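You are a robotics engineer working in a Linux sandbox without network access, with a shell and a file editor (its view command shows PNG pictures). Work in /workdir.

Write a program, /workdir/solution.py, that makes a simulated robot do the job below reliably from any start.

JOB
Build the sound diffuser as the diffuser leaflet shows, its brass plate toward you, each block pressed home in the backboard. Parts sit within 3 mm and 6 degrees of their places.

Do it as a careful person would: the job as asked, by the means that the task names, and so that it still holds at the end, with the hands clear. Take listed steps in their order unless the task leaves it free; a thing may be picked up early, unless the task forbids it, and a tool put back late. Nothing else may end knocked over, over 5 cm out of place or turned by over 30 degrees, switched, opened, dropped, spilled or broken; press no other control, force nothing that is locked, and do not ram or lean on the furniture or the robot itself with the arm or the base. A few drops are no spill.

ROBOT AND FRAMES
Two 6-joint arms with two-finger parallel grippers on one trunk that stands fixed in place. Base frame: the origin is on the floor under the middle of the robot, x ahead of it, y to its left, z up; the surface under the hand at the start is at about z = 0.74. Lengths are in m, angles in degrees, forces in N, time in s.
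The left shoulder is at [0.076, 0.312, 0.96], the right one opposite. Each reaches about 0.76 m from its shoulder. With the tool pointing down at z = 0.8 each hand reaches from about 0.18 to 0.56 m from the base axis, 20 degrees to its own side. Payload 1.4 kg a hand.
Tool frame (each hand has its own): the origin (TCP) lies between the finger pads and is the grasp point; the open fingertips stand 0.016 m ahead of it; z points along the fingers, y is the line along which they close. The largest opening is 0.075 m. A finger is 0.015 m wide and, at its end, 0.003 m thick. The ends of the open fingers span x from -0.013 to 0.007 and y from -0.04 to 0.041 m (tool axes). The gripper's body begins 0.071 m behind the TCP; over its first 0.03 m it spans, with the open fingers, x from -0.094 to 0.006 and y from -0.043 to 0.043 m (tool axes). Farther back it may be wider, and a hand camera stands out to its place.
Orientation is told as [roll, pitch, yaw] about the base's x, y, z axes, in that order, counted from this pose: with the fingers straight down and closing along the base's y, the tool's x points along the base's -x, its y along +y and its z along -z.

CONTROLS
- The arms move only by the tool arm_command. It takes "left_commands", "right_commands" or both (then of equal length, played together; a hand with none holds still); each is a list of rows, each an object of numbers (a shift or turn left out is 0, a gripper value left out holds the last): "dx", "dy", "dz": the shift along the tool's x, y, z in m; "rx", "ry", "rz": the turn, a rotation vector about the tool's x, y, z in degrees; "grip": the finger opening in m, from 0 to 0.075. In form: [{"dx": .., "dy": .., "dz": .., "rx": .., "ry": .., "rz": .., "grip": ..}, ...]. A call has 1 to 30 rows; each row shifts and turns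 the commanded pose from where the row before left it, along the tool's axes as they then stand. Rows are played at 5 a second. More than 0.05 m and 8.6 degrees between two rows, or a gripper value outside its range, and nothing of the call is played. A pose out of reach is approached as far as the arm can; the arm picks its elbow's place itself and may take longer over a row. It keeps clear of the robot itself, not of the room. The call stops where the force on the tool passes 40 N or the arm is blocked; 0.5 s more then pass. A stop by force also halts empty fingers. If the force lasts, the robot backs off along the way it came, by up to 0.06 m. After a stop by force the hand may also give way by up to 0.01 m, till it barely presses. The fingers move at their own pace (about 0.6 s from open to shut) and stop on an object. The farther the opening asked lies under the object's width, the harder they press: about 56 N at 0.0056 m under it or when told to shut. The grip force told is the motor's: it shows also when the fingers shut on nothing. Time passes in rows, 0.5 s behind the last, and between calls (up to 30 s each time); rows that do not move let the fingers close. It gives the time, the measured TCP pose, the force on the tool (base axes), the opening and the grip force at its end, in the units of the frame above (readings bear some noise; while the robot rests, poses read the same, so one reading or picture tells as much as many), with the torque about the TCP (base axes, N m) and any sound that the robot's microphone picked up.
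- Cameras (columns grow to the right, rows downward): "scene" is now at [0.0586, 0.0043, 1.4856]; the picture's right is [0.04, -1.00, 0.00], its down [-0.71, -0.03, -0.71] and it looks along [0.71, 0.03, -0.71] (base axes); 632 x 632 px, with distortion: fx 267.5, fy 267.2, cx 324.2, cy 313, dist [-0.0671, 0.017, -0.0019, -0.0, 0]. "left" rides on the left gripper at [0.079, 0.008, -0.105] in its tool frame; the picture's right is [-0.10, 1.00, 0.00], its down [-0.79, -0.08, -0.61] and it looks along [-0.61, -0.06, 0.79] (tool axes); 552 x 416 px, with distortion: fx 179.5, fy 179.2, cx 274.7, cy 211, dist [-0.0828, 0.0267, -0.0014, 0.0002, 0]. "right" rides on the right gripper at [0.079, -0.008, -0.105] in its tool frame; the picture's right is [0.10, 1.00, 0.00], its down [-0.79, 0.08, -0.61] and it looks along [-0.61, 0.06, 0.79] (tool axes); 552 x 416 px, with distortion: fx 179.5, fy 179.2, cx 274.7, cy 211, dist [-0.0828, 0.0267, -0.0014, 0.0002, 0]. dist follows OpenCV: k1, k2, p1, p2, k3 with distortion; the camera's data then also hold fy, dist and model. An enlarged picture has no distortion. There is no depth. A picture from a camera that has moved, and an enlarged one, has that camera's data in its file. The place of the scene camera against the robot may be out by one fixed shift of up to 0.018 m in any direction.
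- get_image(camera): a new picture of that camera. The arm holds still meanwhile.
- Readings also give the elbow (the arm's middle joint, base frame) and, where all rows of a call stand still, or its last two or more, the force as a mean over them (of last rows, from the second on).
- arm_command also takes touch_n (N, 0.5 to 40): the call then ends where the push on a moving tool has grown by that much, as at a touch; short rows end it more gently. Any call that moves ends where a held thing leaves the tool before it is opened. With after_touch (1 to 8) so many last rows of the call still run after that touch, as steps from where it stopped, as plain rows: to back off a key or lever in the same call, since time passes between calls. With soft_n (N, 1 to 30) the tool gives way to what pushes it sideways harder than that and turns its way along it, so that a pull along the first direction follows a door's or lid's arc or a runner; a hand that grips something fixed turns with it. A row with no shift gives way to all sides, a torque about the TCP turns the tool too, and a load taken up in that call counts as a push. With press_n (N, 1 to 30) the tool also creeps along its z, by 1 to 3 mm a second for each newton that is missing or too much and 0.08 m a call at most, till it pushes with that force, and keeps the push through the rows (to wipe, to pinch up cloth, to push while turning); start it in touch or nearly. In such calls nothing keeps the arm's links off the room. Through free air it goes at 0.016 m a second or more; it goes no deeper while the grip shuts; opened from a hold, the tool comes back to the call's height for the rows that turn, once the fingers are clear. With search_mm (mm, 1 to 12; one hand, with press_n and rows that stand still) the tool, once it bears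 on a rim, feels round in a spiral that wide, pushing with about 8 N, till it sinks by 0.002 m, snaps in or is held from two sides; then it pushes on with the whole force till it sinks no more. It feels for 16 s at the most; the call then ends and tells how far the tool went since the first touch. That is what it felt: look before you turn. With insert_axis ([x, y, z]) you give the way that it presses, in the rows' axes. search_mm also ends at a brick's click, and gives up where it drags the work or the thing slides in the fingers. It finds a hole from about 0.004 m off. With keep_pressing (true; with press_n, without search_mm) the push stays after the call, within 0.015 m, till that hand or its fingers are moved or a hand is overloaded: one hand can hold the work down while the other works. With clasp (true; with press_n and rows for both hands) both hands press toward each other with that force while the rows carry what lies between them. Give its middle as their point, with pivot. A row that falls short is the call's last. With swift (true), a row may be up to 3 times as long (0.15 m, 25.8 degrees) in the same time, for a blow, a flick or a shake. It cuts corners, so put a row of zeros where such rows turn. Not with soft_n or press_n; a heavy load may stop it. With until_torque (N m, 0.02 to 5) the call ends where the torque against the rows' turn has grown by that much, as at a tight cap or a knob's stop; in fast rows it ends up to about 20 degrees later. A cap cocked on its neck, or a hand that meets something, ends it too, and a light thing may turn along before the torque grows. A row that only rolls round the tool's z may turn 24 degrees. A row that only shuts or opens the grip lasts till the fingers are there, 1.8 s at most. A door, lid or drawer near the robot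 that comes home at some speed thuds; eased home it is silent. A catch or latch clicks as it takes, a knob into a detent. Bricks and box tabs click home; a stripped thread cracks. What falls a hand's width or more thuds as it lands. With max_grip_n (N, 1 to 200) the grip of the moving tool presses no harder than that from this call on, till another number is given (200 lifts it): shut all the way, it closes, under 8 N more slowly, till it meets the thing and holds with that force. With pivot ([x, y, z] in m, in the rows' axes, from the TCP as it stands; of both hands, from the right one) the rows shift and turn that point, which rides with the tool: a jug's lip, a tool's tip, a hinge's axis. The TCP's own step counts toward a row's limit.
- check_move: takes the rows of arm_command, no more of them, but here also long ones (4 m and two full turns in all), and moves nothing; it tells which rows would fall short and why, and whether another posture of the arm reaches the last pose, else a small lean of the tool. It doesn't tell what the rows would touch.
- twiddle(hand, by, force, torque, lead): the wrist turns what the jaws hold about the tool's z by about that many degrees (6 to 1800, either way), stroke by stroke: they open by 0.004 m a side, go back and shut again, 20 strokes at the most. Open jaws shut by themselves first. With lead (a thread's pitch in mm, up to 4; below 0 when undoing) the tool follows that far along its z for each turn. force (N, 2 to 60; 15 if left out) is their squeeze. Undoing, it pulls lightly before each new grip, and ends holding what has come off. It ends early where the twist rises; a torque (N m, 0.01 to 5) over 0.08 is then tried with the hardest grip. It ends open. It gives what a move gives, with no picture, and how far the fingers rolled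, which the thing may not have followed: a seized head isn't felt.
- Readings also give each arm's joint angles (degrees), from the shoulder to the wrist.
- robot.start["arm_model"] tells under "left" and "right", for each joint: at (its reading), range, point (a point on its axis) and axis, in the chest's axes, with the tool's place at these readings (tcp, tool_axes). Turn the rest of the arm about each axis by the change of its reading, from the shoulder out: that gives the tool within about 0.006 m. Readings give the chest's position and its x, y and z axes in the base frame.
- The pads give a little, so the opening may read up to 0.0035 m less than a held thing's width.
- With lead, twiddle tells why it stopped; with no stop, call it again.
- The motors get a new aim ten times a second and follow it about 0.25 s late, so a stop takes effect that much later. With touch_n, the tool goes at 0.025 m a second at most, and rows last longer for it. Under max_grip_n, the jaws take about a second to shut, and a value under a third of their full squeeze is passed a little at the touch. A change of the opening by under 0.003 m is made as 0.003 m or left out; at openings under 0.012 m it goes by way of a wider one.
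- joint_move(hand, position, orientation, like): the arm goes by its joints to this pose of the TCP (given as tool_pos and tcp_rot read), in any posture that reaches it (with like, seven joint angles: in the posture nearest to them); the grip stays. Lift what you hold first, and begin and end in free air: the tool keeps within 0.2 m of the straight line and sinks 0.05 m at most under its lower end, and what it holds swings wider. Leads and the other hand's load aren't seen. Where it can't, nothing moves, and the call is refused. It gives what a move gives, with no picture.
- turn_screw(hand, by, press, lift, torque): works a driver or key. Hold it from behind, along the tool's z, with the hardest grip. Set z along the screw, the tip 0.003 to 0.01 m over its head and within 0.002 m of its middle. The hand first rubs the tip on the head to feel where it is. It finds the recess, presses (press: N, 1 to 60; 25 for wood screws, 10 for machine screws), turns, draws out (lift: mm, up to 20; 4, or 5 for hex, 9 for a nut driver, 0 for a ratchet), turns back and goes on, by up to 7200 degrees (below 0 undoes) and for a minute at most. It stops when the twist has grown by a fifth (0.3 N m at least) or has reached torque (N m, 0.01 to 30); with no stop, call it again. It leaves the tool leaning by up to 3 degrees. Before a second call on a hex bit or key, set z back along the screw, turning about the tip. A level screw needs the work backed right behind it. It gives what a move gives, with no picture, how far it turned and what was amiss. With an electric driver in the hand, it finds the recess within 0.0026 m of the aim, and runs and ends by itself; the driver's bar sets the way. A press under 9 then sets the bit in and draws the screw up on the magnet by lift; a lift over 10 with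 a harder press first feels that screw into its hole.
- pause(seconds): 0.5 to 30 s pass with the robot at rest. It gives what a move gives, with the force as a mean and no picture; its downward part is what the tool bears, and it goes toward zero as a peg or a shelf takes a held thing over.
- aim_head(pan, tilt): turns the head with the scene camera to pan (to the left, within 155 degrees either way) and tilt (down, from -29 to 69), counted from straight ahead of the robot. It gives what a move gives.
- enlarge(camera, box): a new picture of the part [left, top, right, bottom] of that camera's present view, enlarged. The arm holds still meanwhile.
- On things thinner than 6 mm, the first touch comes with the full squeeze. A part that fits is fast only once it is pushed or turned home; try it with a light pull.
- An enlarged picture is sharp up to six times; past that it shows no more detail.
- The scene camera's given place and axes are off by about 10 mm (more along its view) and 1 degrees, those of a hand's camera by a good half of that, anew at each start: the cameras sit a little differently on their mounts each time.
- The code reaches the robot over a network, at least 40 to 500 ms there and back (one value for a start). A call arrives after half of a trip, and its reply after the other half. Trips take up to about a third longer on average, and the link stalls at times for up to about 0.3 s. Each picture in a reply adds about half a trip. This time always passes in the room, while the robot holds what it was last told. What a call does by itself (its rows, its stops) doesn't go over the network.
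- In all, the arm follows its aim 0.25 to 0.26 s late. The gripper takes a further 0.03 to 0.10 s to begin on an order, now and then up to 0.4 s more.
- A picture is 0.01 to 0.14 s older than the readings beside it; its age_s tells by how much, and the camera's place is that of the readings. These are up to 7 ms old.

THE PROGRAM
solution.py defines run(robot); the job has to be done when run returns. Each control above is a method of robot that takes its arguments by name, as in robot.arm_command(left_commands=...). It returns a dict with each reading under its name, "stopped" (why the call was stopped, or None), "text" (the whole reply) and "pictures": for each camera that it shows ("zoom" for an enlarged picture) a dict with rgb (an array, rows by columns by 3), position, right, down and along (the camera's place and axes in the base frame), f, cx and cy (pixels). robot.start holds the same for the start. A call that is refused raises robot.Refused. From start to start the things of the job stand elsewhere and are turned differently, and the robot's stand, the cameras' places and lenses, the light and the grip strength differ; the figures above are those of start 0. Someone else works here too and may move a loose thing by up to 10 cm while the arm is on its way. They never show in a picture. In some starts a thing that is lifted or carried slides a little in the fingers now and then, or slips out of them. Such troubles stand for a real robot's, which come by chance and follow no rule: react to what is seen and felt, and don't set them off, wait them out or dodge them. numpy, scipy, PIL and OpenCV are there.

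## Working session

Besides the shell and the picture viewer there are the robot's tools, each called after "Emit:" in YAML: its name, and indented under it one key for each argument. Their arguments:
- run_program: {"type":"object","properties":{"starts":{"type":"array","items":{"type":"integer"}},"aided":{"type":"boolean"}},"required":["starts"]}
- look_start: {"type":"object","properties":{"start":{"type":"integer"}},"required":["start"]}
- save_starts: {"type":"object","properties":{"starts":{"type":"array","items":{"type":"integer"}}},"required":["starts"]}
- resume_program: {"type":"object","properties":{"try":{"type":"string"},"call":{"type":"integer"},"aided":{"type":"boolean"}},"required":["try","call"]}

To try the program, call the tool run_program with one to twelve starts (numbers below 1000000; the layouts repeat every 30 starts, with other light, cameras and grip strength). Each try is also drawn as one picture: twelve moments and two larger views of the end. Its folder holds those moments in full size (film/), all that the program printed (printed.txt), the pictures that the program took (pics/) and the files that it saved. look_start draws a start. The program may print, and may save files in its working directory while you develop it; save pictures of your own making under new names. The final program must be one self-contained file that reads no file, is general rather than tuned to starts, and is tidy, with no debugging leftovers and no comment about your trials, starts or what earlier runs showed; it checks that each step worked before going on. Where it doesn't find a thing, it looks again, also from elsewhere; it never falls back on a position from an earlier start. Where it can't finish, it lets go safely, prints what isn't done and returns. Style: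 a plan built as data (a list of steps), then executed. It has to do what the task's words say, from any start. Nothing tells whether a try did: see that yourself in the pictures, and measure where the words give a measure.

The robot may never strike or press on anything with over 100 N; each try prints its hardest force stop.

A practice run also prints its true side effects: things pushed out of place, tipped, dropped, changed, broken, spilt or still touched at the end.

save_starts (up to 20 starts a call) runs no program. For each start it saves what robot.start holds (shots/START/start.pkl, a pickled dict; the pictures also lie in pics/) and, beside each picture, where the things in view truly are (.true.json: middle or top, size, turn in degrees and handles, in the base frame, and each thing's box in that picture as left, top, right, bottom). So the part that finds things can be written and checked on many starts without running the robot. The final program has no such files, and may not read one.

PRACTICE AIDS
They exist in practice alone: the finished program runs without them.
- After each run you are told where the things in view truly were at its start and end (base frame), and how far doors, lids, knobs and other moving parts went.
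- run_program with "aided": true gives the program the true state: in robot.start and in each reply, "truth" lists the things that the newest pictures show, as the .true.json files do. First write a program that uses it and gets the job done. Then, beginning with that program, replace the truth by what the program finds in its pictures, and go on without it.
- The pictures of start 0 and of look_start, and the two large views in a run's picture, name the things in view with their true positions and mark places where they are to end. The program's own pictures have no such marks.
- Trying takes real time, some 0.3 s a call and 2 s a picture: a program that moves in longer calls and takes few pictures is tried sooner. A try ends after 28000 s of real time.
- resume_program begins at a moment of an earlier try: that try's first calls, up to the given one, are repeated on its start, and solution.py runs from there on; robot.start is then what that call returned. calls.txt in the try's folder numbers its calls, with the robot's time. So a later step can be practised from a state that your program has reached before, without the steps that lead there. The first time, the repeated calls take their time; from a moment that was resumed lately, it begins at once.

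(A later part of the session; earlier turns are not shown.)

```bash
cd /workdir/dev; cat p5_arm.py p6_plan.py
```

```text
# ---------------------------------------------------------------- the arms

JOINTS = [0, 1, 3, 4, 5, 6]
ELBOW = 2
STIFFNESS = np.array([80, 80, 80, 10, 10, 10.0])
# How far friction makes each joint trail its aim, on the way up and on the way down.
LAG = np.radians([[0.31, 1.27, 0.82, 0.98, 0.65, 0.61], [0.31, 1.43, 1.21, 0.93, 0.55, 0.56]])
# At the shoulder and the elbow it grows with their load, by this share for each m of lever beyond the usual one.
LAG_GROWTH, USUAL_LEVERS = np.array([[0, 1.5, 2.0, 0, 0, 0], [0, 0.5, 0.33, 0, 0, 0]])
HAND_BOX = [110, 45, 440, 294]
TIP_BOX = [185, 135, 365, 271]
REST = {"dz": 0.0}
MOST_ROWS = 30


def leaning(position, tilt, yaw=0.0):
    """A tool pose with the fingers pointing down and, by tilt degrees, away from the robot."""
    return Pose(turn(yaw * Z) @ turn(-np.radians(tilt) * Y) @ FINGERS_DOWN, np.array(position, float))


class Kinematics:
    """An arm's joints. Each method works on many postures or poses at once."""

    def __init__(self, model, chest):
        self.rest = np.radians(model["at"])[JOINTS]
        self.limits = np.radians(model["range"])[JOINTS]
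        self.points = np.array(model["point"])[JOINTS] + chest
        self.axes = np.array(model["axis"])[JOINTS]
        self.axes /= np.linalg.norm(self.axes, axis=1, keepdims=True)
        self.crosses = np.cross(np.eye(3), self.axes[:, None])
        self.tool = Pose(Rotation.from_matrix(np.array(model["tool_axes"]).T).as_matrix(), model["tcp"] + chest)

    def forward(self, angles):
        """The tool's axes, its position and its Jacobian."""
        change = (angles - self.rest)[..., None, None]
        turns = np.eye(3) + np.sin(change) * self.crosses + (1 - np.cos(change)) * (self.crosses @ self.crosses)
        R, p = np.tile(np.eye(3), (len(angles), 1, 1)), np.zeros((len(angles), 3))
        axes, points = np.zeros((2, len(angles), len(JOINTS), 3))
        for joint, (axis, point) in enumerate(zip(self.axes, self.points)):
            axes[:, joint], points[:, joint] = R @ axis, R @ point + p
            R = R @ turns[:, joint]
            p = points[:, joint] - R @ point
        p = R @ self.tool.p + p
        return R @ self.tool.R, p, np.concatenate([np.cross(axes, p[:, None] - points), axes], 2).transpose(0, 2, 1)

    def pose(self, angles):
        R, p, _ = self.forward(angles[None])
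        return Pose(R[0], p[0])

    def inverse(self, poses, seed=np.radians([15.0, 45, 70, 40, 90, 15])):
        """Joint angles for the poses, and whether they reach them."""
        wanted_R, wanted_p = np.array([pose.R for pose in poses]), np.array([pose.p for pose in poses])
        angles, scale = np.tile(seed, (len(poses), 1)), np.array([1, 1, 1, 0.2, 0.2, 0.2])
        for _ in range(25):
            R, p, jacobian = self.forward(angles)
            miss = np.c_[wanted_p - p, turn_vector(wanted_R @ R.transpose(0, 2, 1))] * scale
            reached = np.linalg.norm(miss, axis=1) < 5e-6
            if reached.all():
                break
            slope = (jacobian * scale[:, None]).transpose(0, 2, 1)
            step = np.linalg.solve(slope @ slope.transpose(0, 2, 1) + 2e-6 * np.eye(6), slope @ miss[..., None])[..., 0]
            angles = np.clip(angles + step / np.maximum(np.abs(step).max(axis=1, keepdims=True) / 0.3, 1),
                             *self.limits.T)
        return angles, reached


class Calibration:
    """What an arm's readings are off by: an offset of each joint, and a twist against the head camera's places."""

    SPREADS = np.r_[np.radians([0.8, 0.8, 0.8, 3, 2.5, 2.5]), 0.012, 0.01, 0.003, np.radians([0.1, 0.1, 0.4])]
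    NOISE = np.r_[0.002, 0.002, 0.002, np.radians([0.4, 0.4, 0.4])]

    def __init__(self, kinematics):
        self.kinematics, self.twist, self.doubt = copy.copy(kinematics), np.zeros(6), np.diag(self.SPREADS ** 2)

    def learn(self, angles, tool):
        """Takes in that the tool was seen at this pose with the joints read at these angles, unless that is absurd."""
        slope = np.c_[self.kinematics.forward(angles[None])[2][0], np.eye(6)]
        miss = self.kinematics.pose(angles).nudged(self.twist).twist_to(tool)
        weights = np.linalg.inv(slope @ self.doubt @ slope.T + np.diag(self.NOISE ** 2))
        if miss @ weights @ miss < 80:
            gain = self.doubt @ slope.T @ weights
            self.doubt = self.doubt - gain @ slope @ self.doubt + np.diag((0.01 * self.SPREADS) ** 2)
            self.kinematics.rest = self.kinematics.rest - gain[:6] @ miss
            self.twist = self.twist + gain[6:] @ miss

    def postures(self, poses):
        return self.kinematics.inverse([pose.nudged(-self.twist) for pose in poses])


class Arm:
    """Moves one tool to true poses: it allows for the joints' friction and for what the readings are off by."""

    def __init__(self, link, hand):
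        self.link, self.hand, self.side = link, hand, 1 if hand == "left" else -1
        start = link.robot.start
        self.kinematics = Kinematics(start["arm_model"][hand], np.array(start["chest position"]))
        self.calibration = Calibration(self.kinematics)
        self.angles, self.error = self.angles_at(self.read), np.zeros(6)
        self.aim, self.aim_checks = self.read, np.full(len(JOINTS), 4.0)
        self.given_mount = self.read.inverse() @ camera_pose(start["pictures"][hand])
        self.mount = self.given_mount
        self.held = None
        self.free = True

    def reading(self, name):
        return np.array(self.link.readings[f"{self.hand}_{name}"], float)

    @property
    def read(self):
        angles = Rotation.from_euler("xyz", self.reading("tcp_rot"), degrees=True)
        return Pose(angles.as_matrix() @ FINGERS_DOWN, self.reading("tool_pos"))

    def angles_at(self, read):
        return self.kinematics.inverse([read], np.radians(self.reading("joint angles"))[JOINTS])[0][0]

    @property
    def tool(self):
        return self.calibration.kinematics.pose(self.angles).nudged(self.error)

    @property
    def gap(self):
        return float(self.reading("finger_gap"))

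    @property
    def grips_block(self):
        return abs(self.gap - SIDE) < 0.005 and self.reading("finger_force") > 10

    def load(self, tool=None):
        """The held block where it is, or would be with the tool at that pose."""
        return Block(self.held.kind, (tool or self.tool) @ self.held.pose)

    def note_sighting(self, tool):
        if self.free:
            self.calibration.learn(self.angles, tool)
        self.error = self.calibration.kinematics.pose(self.angles).twist_to(tool)

    def forget_sighting(self):
        self.error = self.calibration.twist

    def strain(self, poses):
        """How hard each pose is to reach: 0 with the elbow well bent, infinite out of reach."""
        angles, reached = self.calibration.postures(poses)
        room = np.degrees(np.minimum(angles - self.kinematics.limits[:, 0], self.kinematics.limits[:, 1] - angles))
        bend = np.degrees(angles[:, ELBOW])
        return np.where(reached & (room.min(axis=1) > 6) & (bend > 36), (np.maximum(68 - bend, 0) / 16) ** 2, np.inf)

    def reaches(self, poses):
        return self.calibration.postures(poses)[1].all()

    def rows_to(self, angles, step):
        """The rows that take the aim to the pose that belongs to these joint angles."""
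        twist = self.aim.twist_to(self.kinematics.pose(angles))
        count = int(max(np.linalg.norm(twist[:3]) / step, np.linalg.norm(twist[3:]) / np.radians(7.0))) + 1
        rows = []
        for _ in range(count):
            local = np.r_[twist[:3] @ self.aim.R, np.degrees(twist[3:] @ self.aim.R)] / count
            rows.append(dict(zip(("dx", "dy", "dz", "rx", "ry", "rz"), local.tolist())))
            self.aim = self.aim.nudged(twist / count)
        return rows

    def move(self, *poses, step=0.03, rests=1, grip=None, free=True):
        """Goes through the poses in straight lines; each joint is led by its lag and by what the load bends it.

        A move in free air also shows where the motors truly aim; any other may end in touch. One without a rest
        at its end need not quite reach its pose.
        """
        if free and not self.free:
            self.forget_sighting()
        self.free = free
        angles, limits = self.angles, self.kinematics.limits.T + np.radians([[1], [-1]])
        aimed = self.kinematics.inverse([self.aim], angles)[0][0]
        postures, reached = self.calibration.kinematics.inverse([pose.nudged(-self.error) for pose in poses], angles)
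        if rests and not reached[-1]:
            raise Trouble(f"the {self.hand} arm does not reach {poses[-1].p.round(3)}")
        weight = WEIGHT_PER_HEIGHT * (self.held.height + TENON / 2) if self.held else 0
        rows = []
        for wanted, levers in zip(postures, self.kinematics.forward(postures)[2][:, 2]):
            bend = weight * levers / STIFFNESS
            lead = np.where(wanted > angles, LAG[0], -LAG[1]) * (1 + LAG_GROWTH * (np.abs(levers) - USUAL_LEVERS))
            moving = np.abs(wanted - angles) > np.radians([0.03, 0.08, 0.08, 0.08, 0.08, 0.15])
            aimed = np.clip(bend + np.where(moving, wanted + lead, angles + 0.6 * (aimed - bend - angles)), *limits)
            rows += self.rows_to(aimed, step)
            angles = wanted
        if grip is not None:
            rows[0]["grip"] = grip
        self.link.play(self, rows + [REST] * rests)
        miss = self.kinematics.pose(wanted).twist_to(self.read)
        if free and (np.linalg.norm(miss[:3]) > 0.02 or np.linalg.norm(miss[3:]) > np.radians(7)):
            self.aim, self.aim_checks = self.kinematics.pose(aimed + self.angles - wanted), np.zeros(len(JOINTS))
            raise Trouble(f"the {self.hand} hand ended far from where it was sent")
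        if free and rests:
            self.aim_checks = np.minimum(self.aim_checks + moving, 10)
            trusted = np.radians(0.4 + 2 / np.maximum(self.aim_checks, 1) ** 2)
            miss = np.clip(self.angles - wanted, -trusted, trusted)
            self.aim = self.kinematics.pose(aimed + moving * miss / (self.aim_checks + 0.2))

    def push(self, point, *forces, step=0.015, rests=1):
        """Bears on what it touches at the point with each force in turn, by aiming the soft joints beyond it."""
        self.free = False
        jacobian = self.kinematics.forward(self.angles[None])[2][0]
        rows = []
        for force in forces:
            bend = jacobian.T @ np.r_[force, np.cross(point - self.tool.p, force)] / STIFFNESS
            lead = LAG.mean(axis=0) * np.tanh(bend / np.radians(0.3)) + (LAG[0] - LAG[1]) / 2
            rows += self.rows_to(self.angles + bend + lead, step)
        self.link.play(self, rows + [REST] * rests, may_stall=True)

    def relax(self):
        self.push(self.tool.p, np.zeros(3), step=0.03, rests=0)

    def set_grip(self, gap):
        self.link.play(self, [{"grip": gap}])

    def view(self, box=HAND_BOX):
        picture = self.link.picture(self.hand, box)
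        self.angles = self.angles_at(camera_pose(picture) @ self.given_mount.inverse())
        return View(picture, self.tool, self.mount)


class Link:
    """The robot with its two arms, its newest readings, and whether it has heard a block snap home."""

    def __init__(self, robot):
        self.robot, self.readings, self.snapped = robot, robot.start, False
        self.arms = [Arm(self, "left"), Arm(self, "right")]

    def call(self, control, **arguments):
        try:
            reply = getattr(self.robot, control)(**arguments)
        except self.robot.Refused as refusal:
            raise Trouble(f"the robot refused {control}: {refusal}") from refusal
        self.snapped |= "snap" in reply["text"]
        return reply

    def picture(self, camera, box):
        return self.call("enlarge", camera=camera, box=box)["pictures"]["zoom"]

    def play(self, arm, rows, may_stall=False):
        """Plays the rows. A stop makes the robot aim both arms at about where they are, a pose out of reach this one."""
        for first in range(0, len(rows), MOST_ROWS):
            self.readings = self.call("arm_command", **{arm.hand + "_commands": rows[first:first + MOST_ROWS]})
            arm.angles = arm.angles_at(arm.read)
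            halt = self.readings["stopped"] or "out of reach" in self.readings["text"] and "sent out of reach"
            if halt:
                for each in self.arms if self.readings["stopped"] else [arm]:
                    each.aim = each.read
                arm.aim_checks = np.zeros(len(JOINTS))
            if arm.held and not arm.grips_block:
                raise Trouble(f"the {arm.held.name} has slipped out of the {arm.hand} hand")
            if halt and may_stall:
                return
            if halt:
                raise Trouble(f"the {arm.hand} arm was {halt.split(';')[0]}")


# ---------------------------------------------------------------- room to move

OPEN, WIDE_OPEN = 0.052, 0.074
CLEAR = 0.014
TILTS = (20, 25, 30, 35, 40, 45, 50, 55)
MOST_SLANT = 56
ROBOT_BODY = Box(IDENTITY, np.array([0, -0.7, 0]), np.array([0.195, 0.7, 0.855]))


def skin(sections, step):
    """Points on the surface of a solid that is given as rectangular sections along z."""
    points = []
    for near, far in zip(sections, sections[1:]):
        for z, x0, y0, x1, y1 in np.linspace(near, far, int(abs(far[0] - near[0]) / step) + 2):
            xs, ys = (np.linspace(a, b, int((b - a) / step) + 2) for a, b in ((x0, x1), (y0, y1)))
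            points += [(x, y, z) for x in xs for y in (y0, y1)] + [(x, y, z) for x in (x0, x1) for y in ys[1:-1]]
    return np.array(points)


@functools.lru_cache
def gripper_points(gap, side):
    """Points on the gripper and its camera, in the tool's axes."""
    left, right, body = gripper_parts(gap)
    camera = np.array([[-0.097, 0.086, -0.014, 0.091, 0.014], [-0.1145, 0.068, -0.014, 0.104, 0.014],
                       [-0.132, 0.081, -0.014, 0.087, 0.014]])
    stalk = np.array([[-0.112, 0.0, -0.008, 0.075, 0.008], [-0.13, 0.0, -0.008, 0.075, 0.008]])
    return np.vstack([skin(left, 0.006), skin(right, 0.006), skin(body, 0.02),
                      np.vstack([skin(camera, 0.007), skin(stalk, 0.012)]) + side * 0.008 * Y])


def block_points(block):
    return np.vstack([box.pose.apply(skin(np.array([[z, *box.low[:2], *box.high[:2]] for z in (box.low[2], box.high[2])]),
                                          0.01)) for box in block.boxes()])


class Relief:
    """How high the things on the table stand at each spot, each of them grown by a margin."""

    ORIGIN, STEP, SHAPE = np.array([0.1, -0.7]), 0.001, (800, 1400)

    def __init__(self, boxes, margin):
        self.heights = np.full(self.SHAPE, TABLE_Z + margin, np.float32)
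        grown = [Box(box.pose, box.low - margin, box.high + margin).corners() for box in boxes]
        for corners in sorted(grown, key=lambda corners: corners[:, 2].max()):
            outline = cv2.convexHull(self.spots(corners)[:, ::-1].astype(np.int32))
            cv2.fillConvexPoly(self.heights, outline, float(corners[:, 2].max()))

    def spots(self, points):
        return np.round((points[..., :2] - self.ORIGIN) / self.STEP).astype(int)

    def under(self, points):
        spots = np.clip(self.spots(points), 0, np.array(self.SHAPE) - 1)
        return self.heights[spots[..., 0], spots[..., 1]]

    def lift(self, points):
        """How far the points have to be raised to be clear; negative where there is room to spare."""
        return float((self.under(points) - points[:, 2]).max())


def route(start, goal, points, relief, lowest=0.0):
    """Tool poses from the start up, over all that is in the way of the points, to a pose straight above the goal.

    Once clear of things, the route climbs on as it goes until it is at the lowest height that is asked for.
    """
    twist = start.twist_to(goal)
    count = int(max(np.linalg.norm(twist[:2]) / 0.008, np.linalg.norm(twist[3:]) / np.radians(3))) + 1
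    poses = [start.nudged(twist * k / count) for k in range(count + 1)]
    heights = np.array([pose.p[2] + relief.lift(pose.apply(points)) for pose in poses])
    heights[[0, -1]] = np.maximum(heights[[0, -1]], [start.p[2], goal.p[2]])
    climb = heights[0] + np.linspace(0, np.linalg.norm(twist[:2]), count + 1)
    heights = np.maximum(heights, np.minimum(climb, lowest))
    corners = [0]
    while corners[-1] < count:
        slopes = (heights[corners[-1] + 1:] - heights[corners[-1]]) / np.arange(1, count - corners[-1] + 1)
        corners.append(corners[-1] + 1 + np.nonzero(slopes > slopes.max() - 1e-5)[0][-1])
    heights = np.interp(np.arange(count + 1), corners, heights[corners])
    return [poses[k].shifted((heights[k] - poses[k].p[2]) * Z) for k in sorted({*corners, *range(0, count, 12)})]


def top_grips(kind):
    """Tool poses, in a block's axes, that hold it by its top; and what each costs, for upright and deep is best."""
    depths = (0.002, 0.010) if HEIGHTS[kind] > 0.03 else (0.002,)
    options = list(itertools.product(TILTS, depths))
    return ([leaning([-0.005, 0, HEIGHTS[kind] - depth], tilt) for tilt, depth in options],
            np.array([((tilt - 20) / 10) ** 2 - 100 * depth for tilt, depth in options]))


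def side_grips(kind):
    """Tool poses, in a block's axes, that hold it from any direction at either end or the middle; and their costs."""
    height = HEIGHTS[kind]
    options = list(itertools.product(range(-175, 180, 10), {0.0125, height / 2, height - 0.0125}, (0.007, 0.013, 0.022)))
    return ([leaning([0, 0, along], tilt) @ Pose(np.eye(3), -back * Z) for tilt, along, back in options],
            np.array([(back / 0.008) ** 2 + 10 * (height - along) for _, along, back in options]))


def slant(tool):
    """By how many degrees the fingers do not point straight down."""
    return np.degrees(np.arccos(np.clip(-tool.R[2, 2], -1, 1)))


def awkwardness(tool):
    return (slant(tool) / 45) ** 4 + 0.7 * tool.yaw ** 2


def grounded(kind, pose):
    return pose.shifted(-Block(kind, pose).corners()[:, 2].min() * Z)


def ways_to_rest(kind, attitudes):
    """How a block rests on the origin in each attitude, how it may be let go so as to settle like that, and the cost."""
    most = 0.6 * np.arctan(TENON_SIDE / 2 / (TENON + 0.45 * HEIGHTS[kind]))
    for attitude, share in itertools.product(attitudes, (0, -0.5, 0.5, -1, 1)):
        rest = grounded(kind, Pose(attitude, -attitude[:, 2] * HEIGHTS[kind] / 2))
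        yield rest, grounded(kind, Pose(turn(share * most * attitude[:, 1]), np.zeros(3)) @ rest), 3 * share ** 2


def squared_up(held):
    """The pose of a block in the tool's axes after the fingers have shut on it: they turn it and centre it."""
    R = turn(np.cross(held.R[:, 1], Y))
    R = turn(np.cross(R @ held.R[:, 1], Y)) @ R
    return Pose(R @ held.R, R @ held.p * [1, 0, 1])


def quarter_turns(pose, count):
    return pose @ upright(0, 0, 0, count * np.pi / 2)


class Room:
    """Rates tool poses among a set of obstacles."""

    MARGINS = ((0.005, 0.0), (0.003, 1.0), (0.001, 2.5), (-0.001, 5.0), (-0.002, 7.0))

    def __init__(self, boxes):
        self.wide = Relief(boxes, CLEAR)
        self.tight = [Relief(boxes, margin) for margin, _ in self.MARGINS]

    def crowding(self, points):
        for relief, (_, cost) in zip(self.tight, self.MARGINS):
            if relief.lift(points) <= 0:
                return cost
        return np.inf

    def costs(self, arm, kind, pairs, opening=OPEN):
        """What it costs to bring the open tool straight down to a block and take that up, or the reverse.

        Each pair is the block's pose and the tool's pose in the block's axes.
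        """
        gripper, body = gripper_points(opening, arm.side), block_points(Block(kind, IDENTITY))
        tools = [pose @ grip for pose, grip in pairs]
        costs = np.array([self.crowding(tool.apply(gripper)) for tool in tools])
        fine = np.nonzero(np.isfinite(costs))[0]
        if len(fine):
            lifts = [max(self.wide.lift(np.vstack([tools[k].apply(gripper), pairs[k][0].apply(body)])), 0.03)
                     for k in fine]
            strain = arm.strain([tools[k] for k in fine] + [tools[k].shifted(z * Z) for k, z in zip(fine, lifts)])
            costs[fine] += strain[:len(fine)] + 0.5 * strain[len(fine):]
        return costs
```

```bash
cd /workdir/dev; cat p7_a_scene.py p7_b_planner.py
```

```text
# ---------------------------------------------------------------- what is where

WORK_MIDDLE = np.array([0.55, 0.0, FLOOR_Z])
# Ever wider searches for a hand's true pose: a shift along x, the most swing, the rolls, how many poses to fit,
# and the support that ends the search.
HAND_SEARCHES = [(0, 2.5, (0,), 1, 0.66)] + [(shift, 11, (-6, -3, 0, 3, 6), 3, 0.8) for shift in (0, -0.022, 0.022)]


class Scene:
    """The design and the things on the table, as the cameras have shown them."""

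    def __init__(self, link):
        self.head, self.arms = Head(link), link.arms
        self.design, self.board, self.tray, self.leaflet, self.loose = {}, None, None, None, []
        self.reference, self.refuted = None, []

    def bodies(self, without=None):
        return [body for body in [self.board, self.tray] + self.loose if body and body is not without]

    def obstacles(self, without=None):
        fixed = [ROBOT_BODY, self.leaflet] if self.leaflet else [ROBOT_BODY]
        return fixed + [box for body in self.bodies(without) for box in body.boxes()]

    def having(self, blocks):
        """The scene as it would be with just these loose blocks."""
        scene = copy.copy(self)
        scene.loose = blocks
        return scene

    def lacking(self):
        """How many blocks of each kind the design needs beyond those that are seated, held or found."""
        known = list(self.board.seated.values()) + [block.kind for block in self.loose]
        known += [arm.held.kind for arm in self.arms if arm.held]
        return Counter(self.design.values()) - Counter(known)

    def read_leaflet(self):
        for pan, tilt in ((0, 55), (25, 45), (-25, 45)):
            self.head.aim(pan, tilt)
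            view = self.head.view(WORK_MIDDLE @ turn(-np.radians(pan) * Z), 0.62)
            found = read_plan_view(view)
            if found:
                foot = view.ground_point(found[1][2:].mean(axis=0), TABLE_Z + 0.02)
                closer = read_plan_view(self.head.view(foot + 0.04 * Z, 0.16))
                if closer and closer[0] == found[0]:
                    self.design = closer[0]
                    self.leaflet = Box(upright(*foot, 0), np.array([0, -0.1, -0.02]), np.array([0.1, 0.3, 0.25]))
                    return self.head.aim(0, 55) if pan else None
        raise Trouble("the leaflet's view from above was not found")

    def find_board(self, view):
        board = Board(IDENTITY, self.design)
        board.seated = self.board.seated if self.board else {}
        searches = [(WORK_MIDDLE + (BOARD[2] + 0.001) * Z, (0.2, 0.3), np.radians(yaws))
                    for yaws in (range(-12, 13, 4), range(-44, 45, 4))]
        if self.board:
            searches.insert(0, (self.board.pose.p, 0.012, [self.board.pose.yaw]))
        for middle, reach, yaws in searches:
            pose_search(view, board, [], [upright(*middle, yaw) for yaw in yaws], grid(reach, 0.004))
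            rig = view.rig
            if support_of(fit(view, FIXED if self.board else spread(0, 0.012, 0, 0), [(board, spread(0.01, 0, 0, 2))],
                              lambda: solids_of([board]), narrowing(3))) > 0.6:
                self.board = board
                return
            view.rig = rig
        raise Trouble("the backboard was not found with its plate toward the robot")

    def find_tray(self, view):
        """Finds the tray round the backboard; the two together also tell how the head camera sits."""
        self.tray = Tray(IDENTITY)
        poses = [upright(*self.board.pose.p[:2], FLOOR_Z, self.board.pose.yaw + yaw) for yaw in np.radians(range(-12, 13))]
        pose_search(view, self.tray, solids_of([self.board]), poses, grid((0.1, 0.26), 0.004))
        bodies = self.bodies()
        fit(view, spread(0.01, 0.012, 1, 0), [(body, spread(0.02, 0, 0, 3)) for body in bodies],
            lambda: solids_of(bodies), narrowing(3))
        self.head.note_sighting(view)

    def hands(self):
        """The solids of the grippers and of what they hold."""
        return ([solid for arm in self.arms for solid in gripper_solids(arm.tool, arm.gap)]
                + solids_of([arm.load() for arm in self.arms if arm.held]))

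    def near_tray(self, points):
        area = Box(self.tray.pose, np.array([-0.4, -0.5, -1]), np.array([0.15, 0.5, 1]))
        return (area.distance(points) < 0) & (self.leaflet.distance(points) > 0.015)

    def in_sockets(self, kind):
        """The ways in which a block of the kind could stand in a free socket."""
        return [Block(kind, self.board.seat(cell).shifted(height * Z)) for cell in self.design
                if cell not in self.board.seated for height in (0.001, 0.005, 0.009)]

    def find_loose(self, views, attitudes=ATTITUDES, like=None, least=SURE):
        """Adds the lacking blocks that the views show, or only one that is about where the given block was."""
        def within(points):
            return self.near_tray(points) & (np.linalg.norm(points - like.middle, axis=-1) < 0.07 if like else True)

        found = True
        while found and self.lacking():
            wanted, candidates = Counter([like.kind]) if like else self.lacking(), []
            for view in views:
                search = Search(view, self.bodies(), self.hands(), self.reference)
                blocks = [search.near(like)] if like else []
                for kind, count in wanted.items():
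                    blocks += [*search.candidates(kind, attitudes, within, 20 + 4 * count), *self.in_sockets(kind)]
                candidates += [(block, search) for block in blocks]
            found = best_blocks(candidates, wanted, self.obstacles() + (self.refuted if least < SURE else []), least)
            self.loose += found
            if like:
                break

    def still_there(self, view, block):
        """Whether the head's picture shows the block where it was, or cannot tell."""
        around, twin = solids_of(self.bodies(without=block)) + self.hands(), Block(block.kind, block.pose)
        (count, support), = fit(view, FIXED, [(twin, spread(0.003, 0, 0, 3))], lambda: around + solids_of([twin]),
                                narrowing(2))
        return not block.doubted and (count < 8 or support > 0.65)

    def survey(self):
        """Finds the backboard and the loose blocks, with both hands out of the head's view."""
        view = self.head.view(WORK_MIDDLE, 0.62)
        self.find_board(view)
        if not self.tray:
            self.find_tray(view)
            self.reference = board_colour(view, self.board, solids_of(self.bodies()))
            self.find_loose([view], UPRIGHT)
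            for block in self.loose:
                block.examined = True
        else:
            self.loose = [block for block in self.loose if self.still_there(view, block)]
        for back in (0, 0.24):
            if self.lacking():
                self.find_loose(self.close_views(back))

    def close_views(self, back):
        return [self.head.view(self.tray.pose.apply([-back, aside, 0]), 0.32) for aside in (0.24, -0.24)]

    def add_faint_finds(self):
        """Adds what is only faintly like a lacking block, for a hand's camera to confirm or refute."""
        count = len(self.loose)
        if self.lacking():
            self.find_loose(self.close_views(0.1), least=FAINT)
        for block in self.loose[count:]:
            block.faint = True

    def check_diffuser(self):
        view = self.head.view(self.board.pose.p + 0.03 * Z, 0.2)
        self.find_board(view)
        blocks = self.board.blocks()
        for (row, column), block in zip(self.board.seated, blocks):
            edges = edge_agreement(view, block, solids_of(other for other in blocks if other is not block))
            if len(edges) >= 10 and edges.mean() < 0.35:
                raise Trouble(f"the {block.name} of row {row + 1}, column {column + 1} does not show in its place")

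    def seen_by_hand(self, arm, view):
        """All that can hide an edge from the hand's camera."""
        held = [arm.load(view.rig)] if arm.held else []
        return solids_of([self.board] + self.loose + held) + gripper_solids(view.rig, arm.gap)

    def match(self, arm, view, wide):
        """Moves the view's rig and the loose blocks to where the picture shows them; tells how each body agrees."""
        bodies, solids = [self.board] + self.loose, functools.partial(self.seen_by_hand, arm, view)
        starts, guess = [body.pose for body in bodies], view.rig
        movers = [(self.board, FIXED)] + [
            (block, spread(0.002, 0, 0, 1.5) if is_flat(block.pose.R) else spread(0.003, 0.003, 3, 3))
            for block in self.loose]
        tries = []
        for shift, reach, rolls, count, enough in HAND_SEARCHES[wide:]:
            view.rig = guess.shifted(shift * X)
            for rig in swing_search(view, bodies, solids(), reach, rolls)[:count]:
                view.rig = rig
                results = fit(view, spread(0.012, 0.012, 3, 3), movers, solids, narrowing(10))
                tries.append((support_of(results), view.rig, [body.pose for body in bodies], results))
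                for body, pose in zip(bodies, starts):
                    body.pose = pose
            support, view.rig, poses, results = max(tries, key=lambda entry: entry[0])
            if support > enough:
                break
        if support < 0.5:
            view.rig = guess
            raise Trouble(f"the {arm.hand} hand's picture does not show the things where they were")
        results = dict(zip(bodies, results))
        for body, pose in zip(bodies, poses):
            if results[body][1] > 0.55:
                body.pose = pose
            elif results[body][0] >= 10 and body is not self.board:
                results[body] = max(results[body], look_nearby(view, body, solids), key=lambda result: result[1])
        return results

    def place_hand(self, arm, view, target, wide):
        """Matches the hand's picture, and makes sure that the target and all that shows well are where they were."""
        for wide in (False, True)[wide:]:
            astray = [body for body, (count, support) in self.match(arm, view, wide).items()
                      if (count >= 10 and support < 0.45 if body is target else count >= 20 and support < 0.35
                          and not body.doubted)]
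            if not astray:
                return
        astray[0].doubted = True
        raise Trouble(f"the {astray[0].name} is not where it was")

    def check_load(self, arm, view):
        """Corrects how the block lies in the fingers."""
        around = solids_of([self.board] + self.loose) + gripper_solids(view.rig, arm.gap)
        pose, support = locate_held(view, arm.held, around)
        arm.held.doubted = support < 0.4
        if support > 0.5:
            arm.held.pose = pose

    def look(self, arm, target=None, wide=False):
        """Corrects the tool's pose, the things near it and the held block from a picture of the hand's camera."""
        view = arm.view()
        solids = self.seen_by_hand(arm, view)
        if target or sum(len(edge_points(view, body, solids)) for body in [self.board] + self.loose) > 60:
            self.place_hand(arm, view, target, wide)
            arm.note_sighting(view.rig)
        if arm.held:
            self.check_load(arm, view)
        return view

    def examine(self, arm, block):
        """Finds the block anew with the hand's camera, which shows better than the head's how it lies."""
        self.loose.remove(block)
        count = len(self.loose)
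        self.find_loose([self.look(arm)], like=block)
        if len(self.loose) == count and block.faint:
            self.refuted.append(block.boxes()[0])
        elif len(self.loose) == count:
            self.loose.append(block)
        for found in self.loose[count:]:
            found.examined, found.put_down = True, block.put_down


# ---------------------------------------------------------------- choosing blocks, hands and grips

STANDING = [turn(np.radians(yaw) * Z) for yaw in range(0, 360, 30)]
LYING = [turn(yaw * Z) @ turn(pitch * Y) for yaw in (0, np.pi) for pitch in (-np.pi / 2, np.pi / 2)]
# What it costs to move a block that is in the way, or to lay one down before it can be stood up.
DETOUR = 8.0
# The point, in the tool's axes, about which the hand's camera sees a whole block clear of the fingers.
IN_FULL_VIEW = np.array([0.016, 0, 0.15])


@dataclass
class Take:
    """How an arm is to take a block: the block's pose with the chosen sides along y, and the tool's pose in that.

    The block goes to its socket, or else to a free spot on the table about as far to the left as near says.
    """
    arm: Arm
    block: Block
    pose: Pose
    grip: Pose
    cost: float
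    opening: float = OPEN
    near: float = None

    @property
    def tool(self):
        return self.pose @ self.grip


@dataclass
class Place:
    """Where a block is to be let go, and how it will then rest."""
    release: Pose
    rest: Pose
    cost: float


def cheapest(options):
    return min(filter(None, options), key=lambda option: option.cost, default=None)


class Planner:
    def __init__(self, scene, failures=None):
        self.scene, self.arms, self.failures = scene, scene.arms, [] if failures is None else failures

    def alone(self, block):
        return Planner(self.scene.having([block]), self.failures)

    def failure_cost(self, tool):
        """What it costs that taking a block has failed before with the tool at about this pose."""
        return 10 * sum(np.linalg.norm(failed.twist_to(tool) / np.repeat([0.025, 0.25], 3)) < 1
                        for failed in self.failures)

    def way_is_open(self, arm, block, grip, start, goal):
        """Whether the arm can carry the block in that grip from the one pose to the other."""
        points = np.vstack([gripper_points(SIDE, arm.side), block_points(Block(block.kind, grip.inverse()))])
        way = route(start @ grip, goal @ grip, points, Relief(self.scene.obstacles(block), CLEAR + 0.005))
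        return np.isfinite(arm.strain(way)).all()

    def viewpoint(self, block):
        """The arm, and the pose of its tool, whose camera shows the whole block with the least in the way."""
        solids, points = solids_of(self.scene.bodies(without=block)), block_points(block)
        tools = [leaning(block.middle, tilt, np.radians(yaw)) @ Pose(np.eye(3), -IN_FULL_VIEW)
                 for tilt in (10, 25, 40) for yaw in range(-60, 61, 30)]
        tools = [tool.shifted(max(OVER_ALL - tool.p[2], 0) * Z) for tool in tools
                 if Relief([ROBOT_BODY], CLEAR).lift(tool.apply(gripper_points(WIDE_OPEN, 0))) < 0]
        options = [(strain + awkwardness(tool) + 20 * hidden((tool @ arm.mount).p, points, solids).mean(), arm, tool)
                   for arm in self.arms for tool, strain in zip(tools, arm.strain(tools))]
        return min(options, key=lambda option: option[0])[1:]

    # ------------------------------------------------------------ to the socket

    def take_for(self, kind, cell):
        """The way to take a standing block for the cell, such that the other cells of this kind can be served too."""
        scene, board = self.scene, self.scene.board
        cells = [other for other, wanted in scene.design.items() if wanted == kind and other not in board.seated]
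        blocks = [block for block in scene.loose if block.kind == kind and block.standing]
        blocks = [block for block in blocks if board.bears(block)][:1] or blocks
        if not blocks or overlaps(Block(kind, board.seat(cell)), scene.obstacles(without=blocks[0])):
            return None
        grips, grip_costs = top_grips(kind)
        room = Room(scene.obstacles(without=blocks[0] if len(blocks) == 1 else None))
        place = np.array([room.costs(arm, kind, [(board.seat(other), grip) for other in cells for grip in grips])
                          for arm in self.arms]).reshape(2, len(cells), 1, 1, len(grips))
        pick = np.zeros((2, 1, len(blocks), 4, len(grips)))
        for k, block in enumerate(blocks):
            room = Room(scene.obstacles(without=block))
            pairs = list(itertools.product([quarter_turns(block.pose, count) for count in range(4)], grips))
            extra = [4 * pose.yaw ** 2 + self.failure_cost(pose @ grip) for pose, grip in pairs]
            for a, arm in enumerate(self.arms):
                pick[a, 0, k] = (room.costs(arm, kind, pairs) + extra).reshape(4, -1)
        costs = place + pick + grip_costs
        rows, columns = linear_sum_assignment(np.minimum(costs.min(axis=(0, 3, 4)), 100))
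        matched = np.arange(len(blocks)) == dict(zip(rows, columns)).get(cells.index(cell))
        own = costs[:, cells.index(cell)]
        for flat in np.argsort(own + 50 * ~matched[:, None, None], axis=None)[:np.isfinite(own).sum()]:
            a, k, count, g = np.unravel_index(flat, own.shape)
            pose = quarter_turns(blocks[k].pose, count)
            if self.way_is_open(self.arms[a], blocks[k], grips[g], pose, board.seat(cell)):
                return Take(self.arms[a], blocks[k], pose, grips[g], own[a, k, count, g])
        return None

    def grip_serves(self, arm, cell):
        """Whether the block, as it now lies in the fingers, can be brought home in the cell."""
        grip = arm.held.pose.inverse()
        tool = self.scene.board.seat(cell) @ grip
        return (arm.held.kind == self.scene.design[cell] and not arm.held.doubted and slant(tool) < MOST_SLANT + 4
                and grip.p[2] < arm.held.height + 0.008 and arm.reaches([tool, tool.shifted(0.04 * Z)])
                and Relief(self.scene.obstacles(), -0.002).lift(tool.apply(gripper_points(SIDE, arm.side))) <= 0)

    # ------------------------------------------------------------ to the table

    def takes(self, block, near):
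        """The ways to take a block, however it lies.

        Where there is no room to come square to the block, the hand comes askew, and shutting it turns the block.
        """
        room, others = Room(self.scene.obstacles()), self.scene.obstacles(without=block)
        grips = list(zip(*side_grips(block.kind)))
        approaches = [(0, Z, OPEN + 0.004, 0), (0, Z, WIDE_OPEN, 1.5)]
        for way in (-1, 1):
            approaches += [(15 * way, block.pose.R[:, 2], OPEN + 0.004, 6), (20 * way, Z, WIDE_OPEN, 9)]
        for skew, axis, opening, extra in approaches:
            options = []
            for count, (grip, cost) in itertools.product(range(4), grips):
                pose = quarter_turns(block.pose, count)
                tool = (pose @ grip).nudged(np.r_[0, 0, 0, np.radians(skew) * axis])
                if slant(tool) < MOST_SLANT and not (skew and overlaps(Block(block.kind, tool @ grip.inverse()), others)):
                    options.append((pose, pose.inverse() @ tool, cost + extra + awkwardness(tool) + self.failure_cost(tool)))
            for arm in self.arms:
                costs = room.costs(arm, block.kind, [option[:2] for option in options], opening)
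                yield from (Take(arm, block, pose, grip, cost + more, opening, near)
                            for (pose, grip, cost), more in zip(options, costs) if np.isfinite(more))

    def ways_down(self, arm, tool, held, ways):
        """Those of the ways to rest that a block in this hold can be let go in, with all their costs but the spot's."""
        points, grip = gripper_points(OPEN + 0.008, arm.side), held.inverse()
        return [Place(release, rest, cost + awkwardness(there) + 0.5 * np.sum(tool.twist_to(there)[3:] ** 2))
                for rest, release, cost in ways for there in [release @ grip]
                if slant(there) < MOST_SLANT + 20 and there.p[2] + (points @ there.R[2]).min() > 0.003]

    def places(self, arm, block, tool, held, ways, near):
        """Places for a block in that hold on the free table in front of the tray, the best first."""
        others = [box for other in self.scene.loose if other is not block for box in other.boxes()]
        spots = [spot for spot in self.scene.tray.pose.apply(grid((0, 0.5), 0.06) - [TRAY[0] / 2 + 0.06, 0, TRAY[2]])
                 if abs(spot[1]) < 0.47 and all(box.distance(spot + 0.02 * Z) > 0.05 for box in others)]
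        places = sorted((Place(way.release.shifted(spot), way.rest.shifted(spot), way.cost + 12 * abs(spot[1] - near))
                         for way in self.ways_down(arm, tool, held, ways) for spot in spots),
                        key=lambda place: place.cost)[:200]
        costs = Room(self.scene.obstacles(without=block)).costs(
            arm, block.kind, [(place.release, held.inverse()) for place in places], OPEN + 0.008)
        costs += [place.cost for place in places]
        best = {}
        for k in np.argsort(costs)[:np.isfinite(costs).sum()]:
            best.setdefault((*places[k].rest.p.round(3), *places[k].rest.R[:, 2].round(1)), k)
        for k in list(best.values())[:12]:
            if self.way_is_open(arm, block, held.inverse(), tool @ held, places[k].release):
                yield replace(places[k], cost=costs[k])

    def cost_to_stand(self, kind, rest, near):
        """What it would cost to stand up a block that has been laid down like this."""
        block = Block(kind, rest)
        block.put_down = True
        take = Planner(self.scene.having(self.scene.loose + [block]), self.failures).take_to_move(block, near)
        return take.cost if take else 100

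    def place_for(self, arm, near):
        """Where to put the held block: standing if that can be done, else lying, else just as it is held."""
        block, as_held = arm.load(), [attitude @ arm.load().pose.R for attitude in STANDING]
        for attitudes in (STANDING, LYING, as_held):
            ways = ways_to_rest(block.kind, attitudes)
            places = self.places(arm, block, arm.tool, arm.held.pose, ways, 0.2 * arm.side if attitudes is LYING else near)
            if attitudes is LYING:
                places = [replace(place, cost=place.cost + self.cost_to_stand(block.kind, place.rest, near))
                          for place in itertools.islice(places, 8)]
            place = cheapest(places)
            if place:
                return place
        raise Trouble(f"there is no place to put the {block.name} down")

    def take_to_move(self, block, near):
        """The way to take the block so as to stand it up in the open, or to lay it where that can be done next."""
        takes, best = list(self.takes(block, near)), None
        for attitudes, extra in ((STANDING, 0), (LYING, DETOUR))[:1 if block.standing or block.put_down else 2]:
            ways = list(ways_to_rest(block.kind, attitudes))
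            holds = [(take, squared_up(take.grip.inverse())) for take in sorted(takes, key=lambda take: take.cost)[:150]]
            bounds = [take.cost + extra + min([way.cost for way in self.ways_down(take.arm, take.tool, held, ways)],
                                              default=np.inf) for take, held in holds]
            for k in np.argsort(bounds)[:20]:
                take, held = holds[k]
                if bounds[k] + 1 >= (best.cost if best else np.inf):
                    break
                place = next(self.places(take.arm, block, take.tool, held, ways, near), None)
                best = cheapest([best, place and replace(take, cost=take.cost + extra + place.cost)])
        return best

    # ------------------------------------------------------------ what comes first

    def hindrances(self, take, *poses):
        """The loose blocks that would be in the open hand's way with the taken block at any of the poses."""
        points = np.vstack([(pose @ take.grip).apply(gripper_points(take.opening, take.arm.side)) for pose in poses])
        return [block for block in self.scene.loose
                if block is not take.block and Relief(block.boxes(), 0.003).lift(points) > 0]

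    def take_to_clear(self, block, near=None, depth=2):
        """The way to move the block to the table, by default well out of the way; or first one that hems it in."""
        near = np.copysign(0.45, block.pose.p[1]) if near is None else near
        take = self.take_to_move(block, near)
        free = self.alone(block).take_to_move(block, near) if depth else None
        if free and not (take and take.cost < free.cost + DETOUR):
            first = cheapest(self.take_to_clear(other, None, depth - 1) for other in self.hindrances(free, free.pose))
            return cheapest([take, first])
        return take

    def next_take(self, kind, cell):
        """The block to take next: one for the cell, unless something has to be set right or out of the way first."""
        board, loose = self.scene.board, self.scene.loose
        wanted, seat = [block for block in loose if block.kind == kind], board.seat(cell)
        for block in loose:
            if not block.standing if block in wanted else board.bears(block):
                first = self.take_to_clear(block, seat.p[1] if block in wanted else None)
                if first:
                    return first
        take, firsts = self.take_for(kind, cell), []
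        for block in [take.block] if take else [block for block in wanted if block.standing]:
            free = self.alone(block).take_for(kind, cell)
            if take and not (free and take.cost > free.cost + DETOUR):
                return take
            firsts += [self.take_to_clear(other) for other in self.hindrances(free, free.pose, seat)] if free else []
            firsts += [] if block.put_down else [self.take_to_clear(block, seat.p[1])]
        return cheapest(firsts + [take])
```

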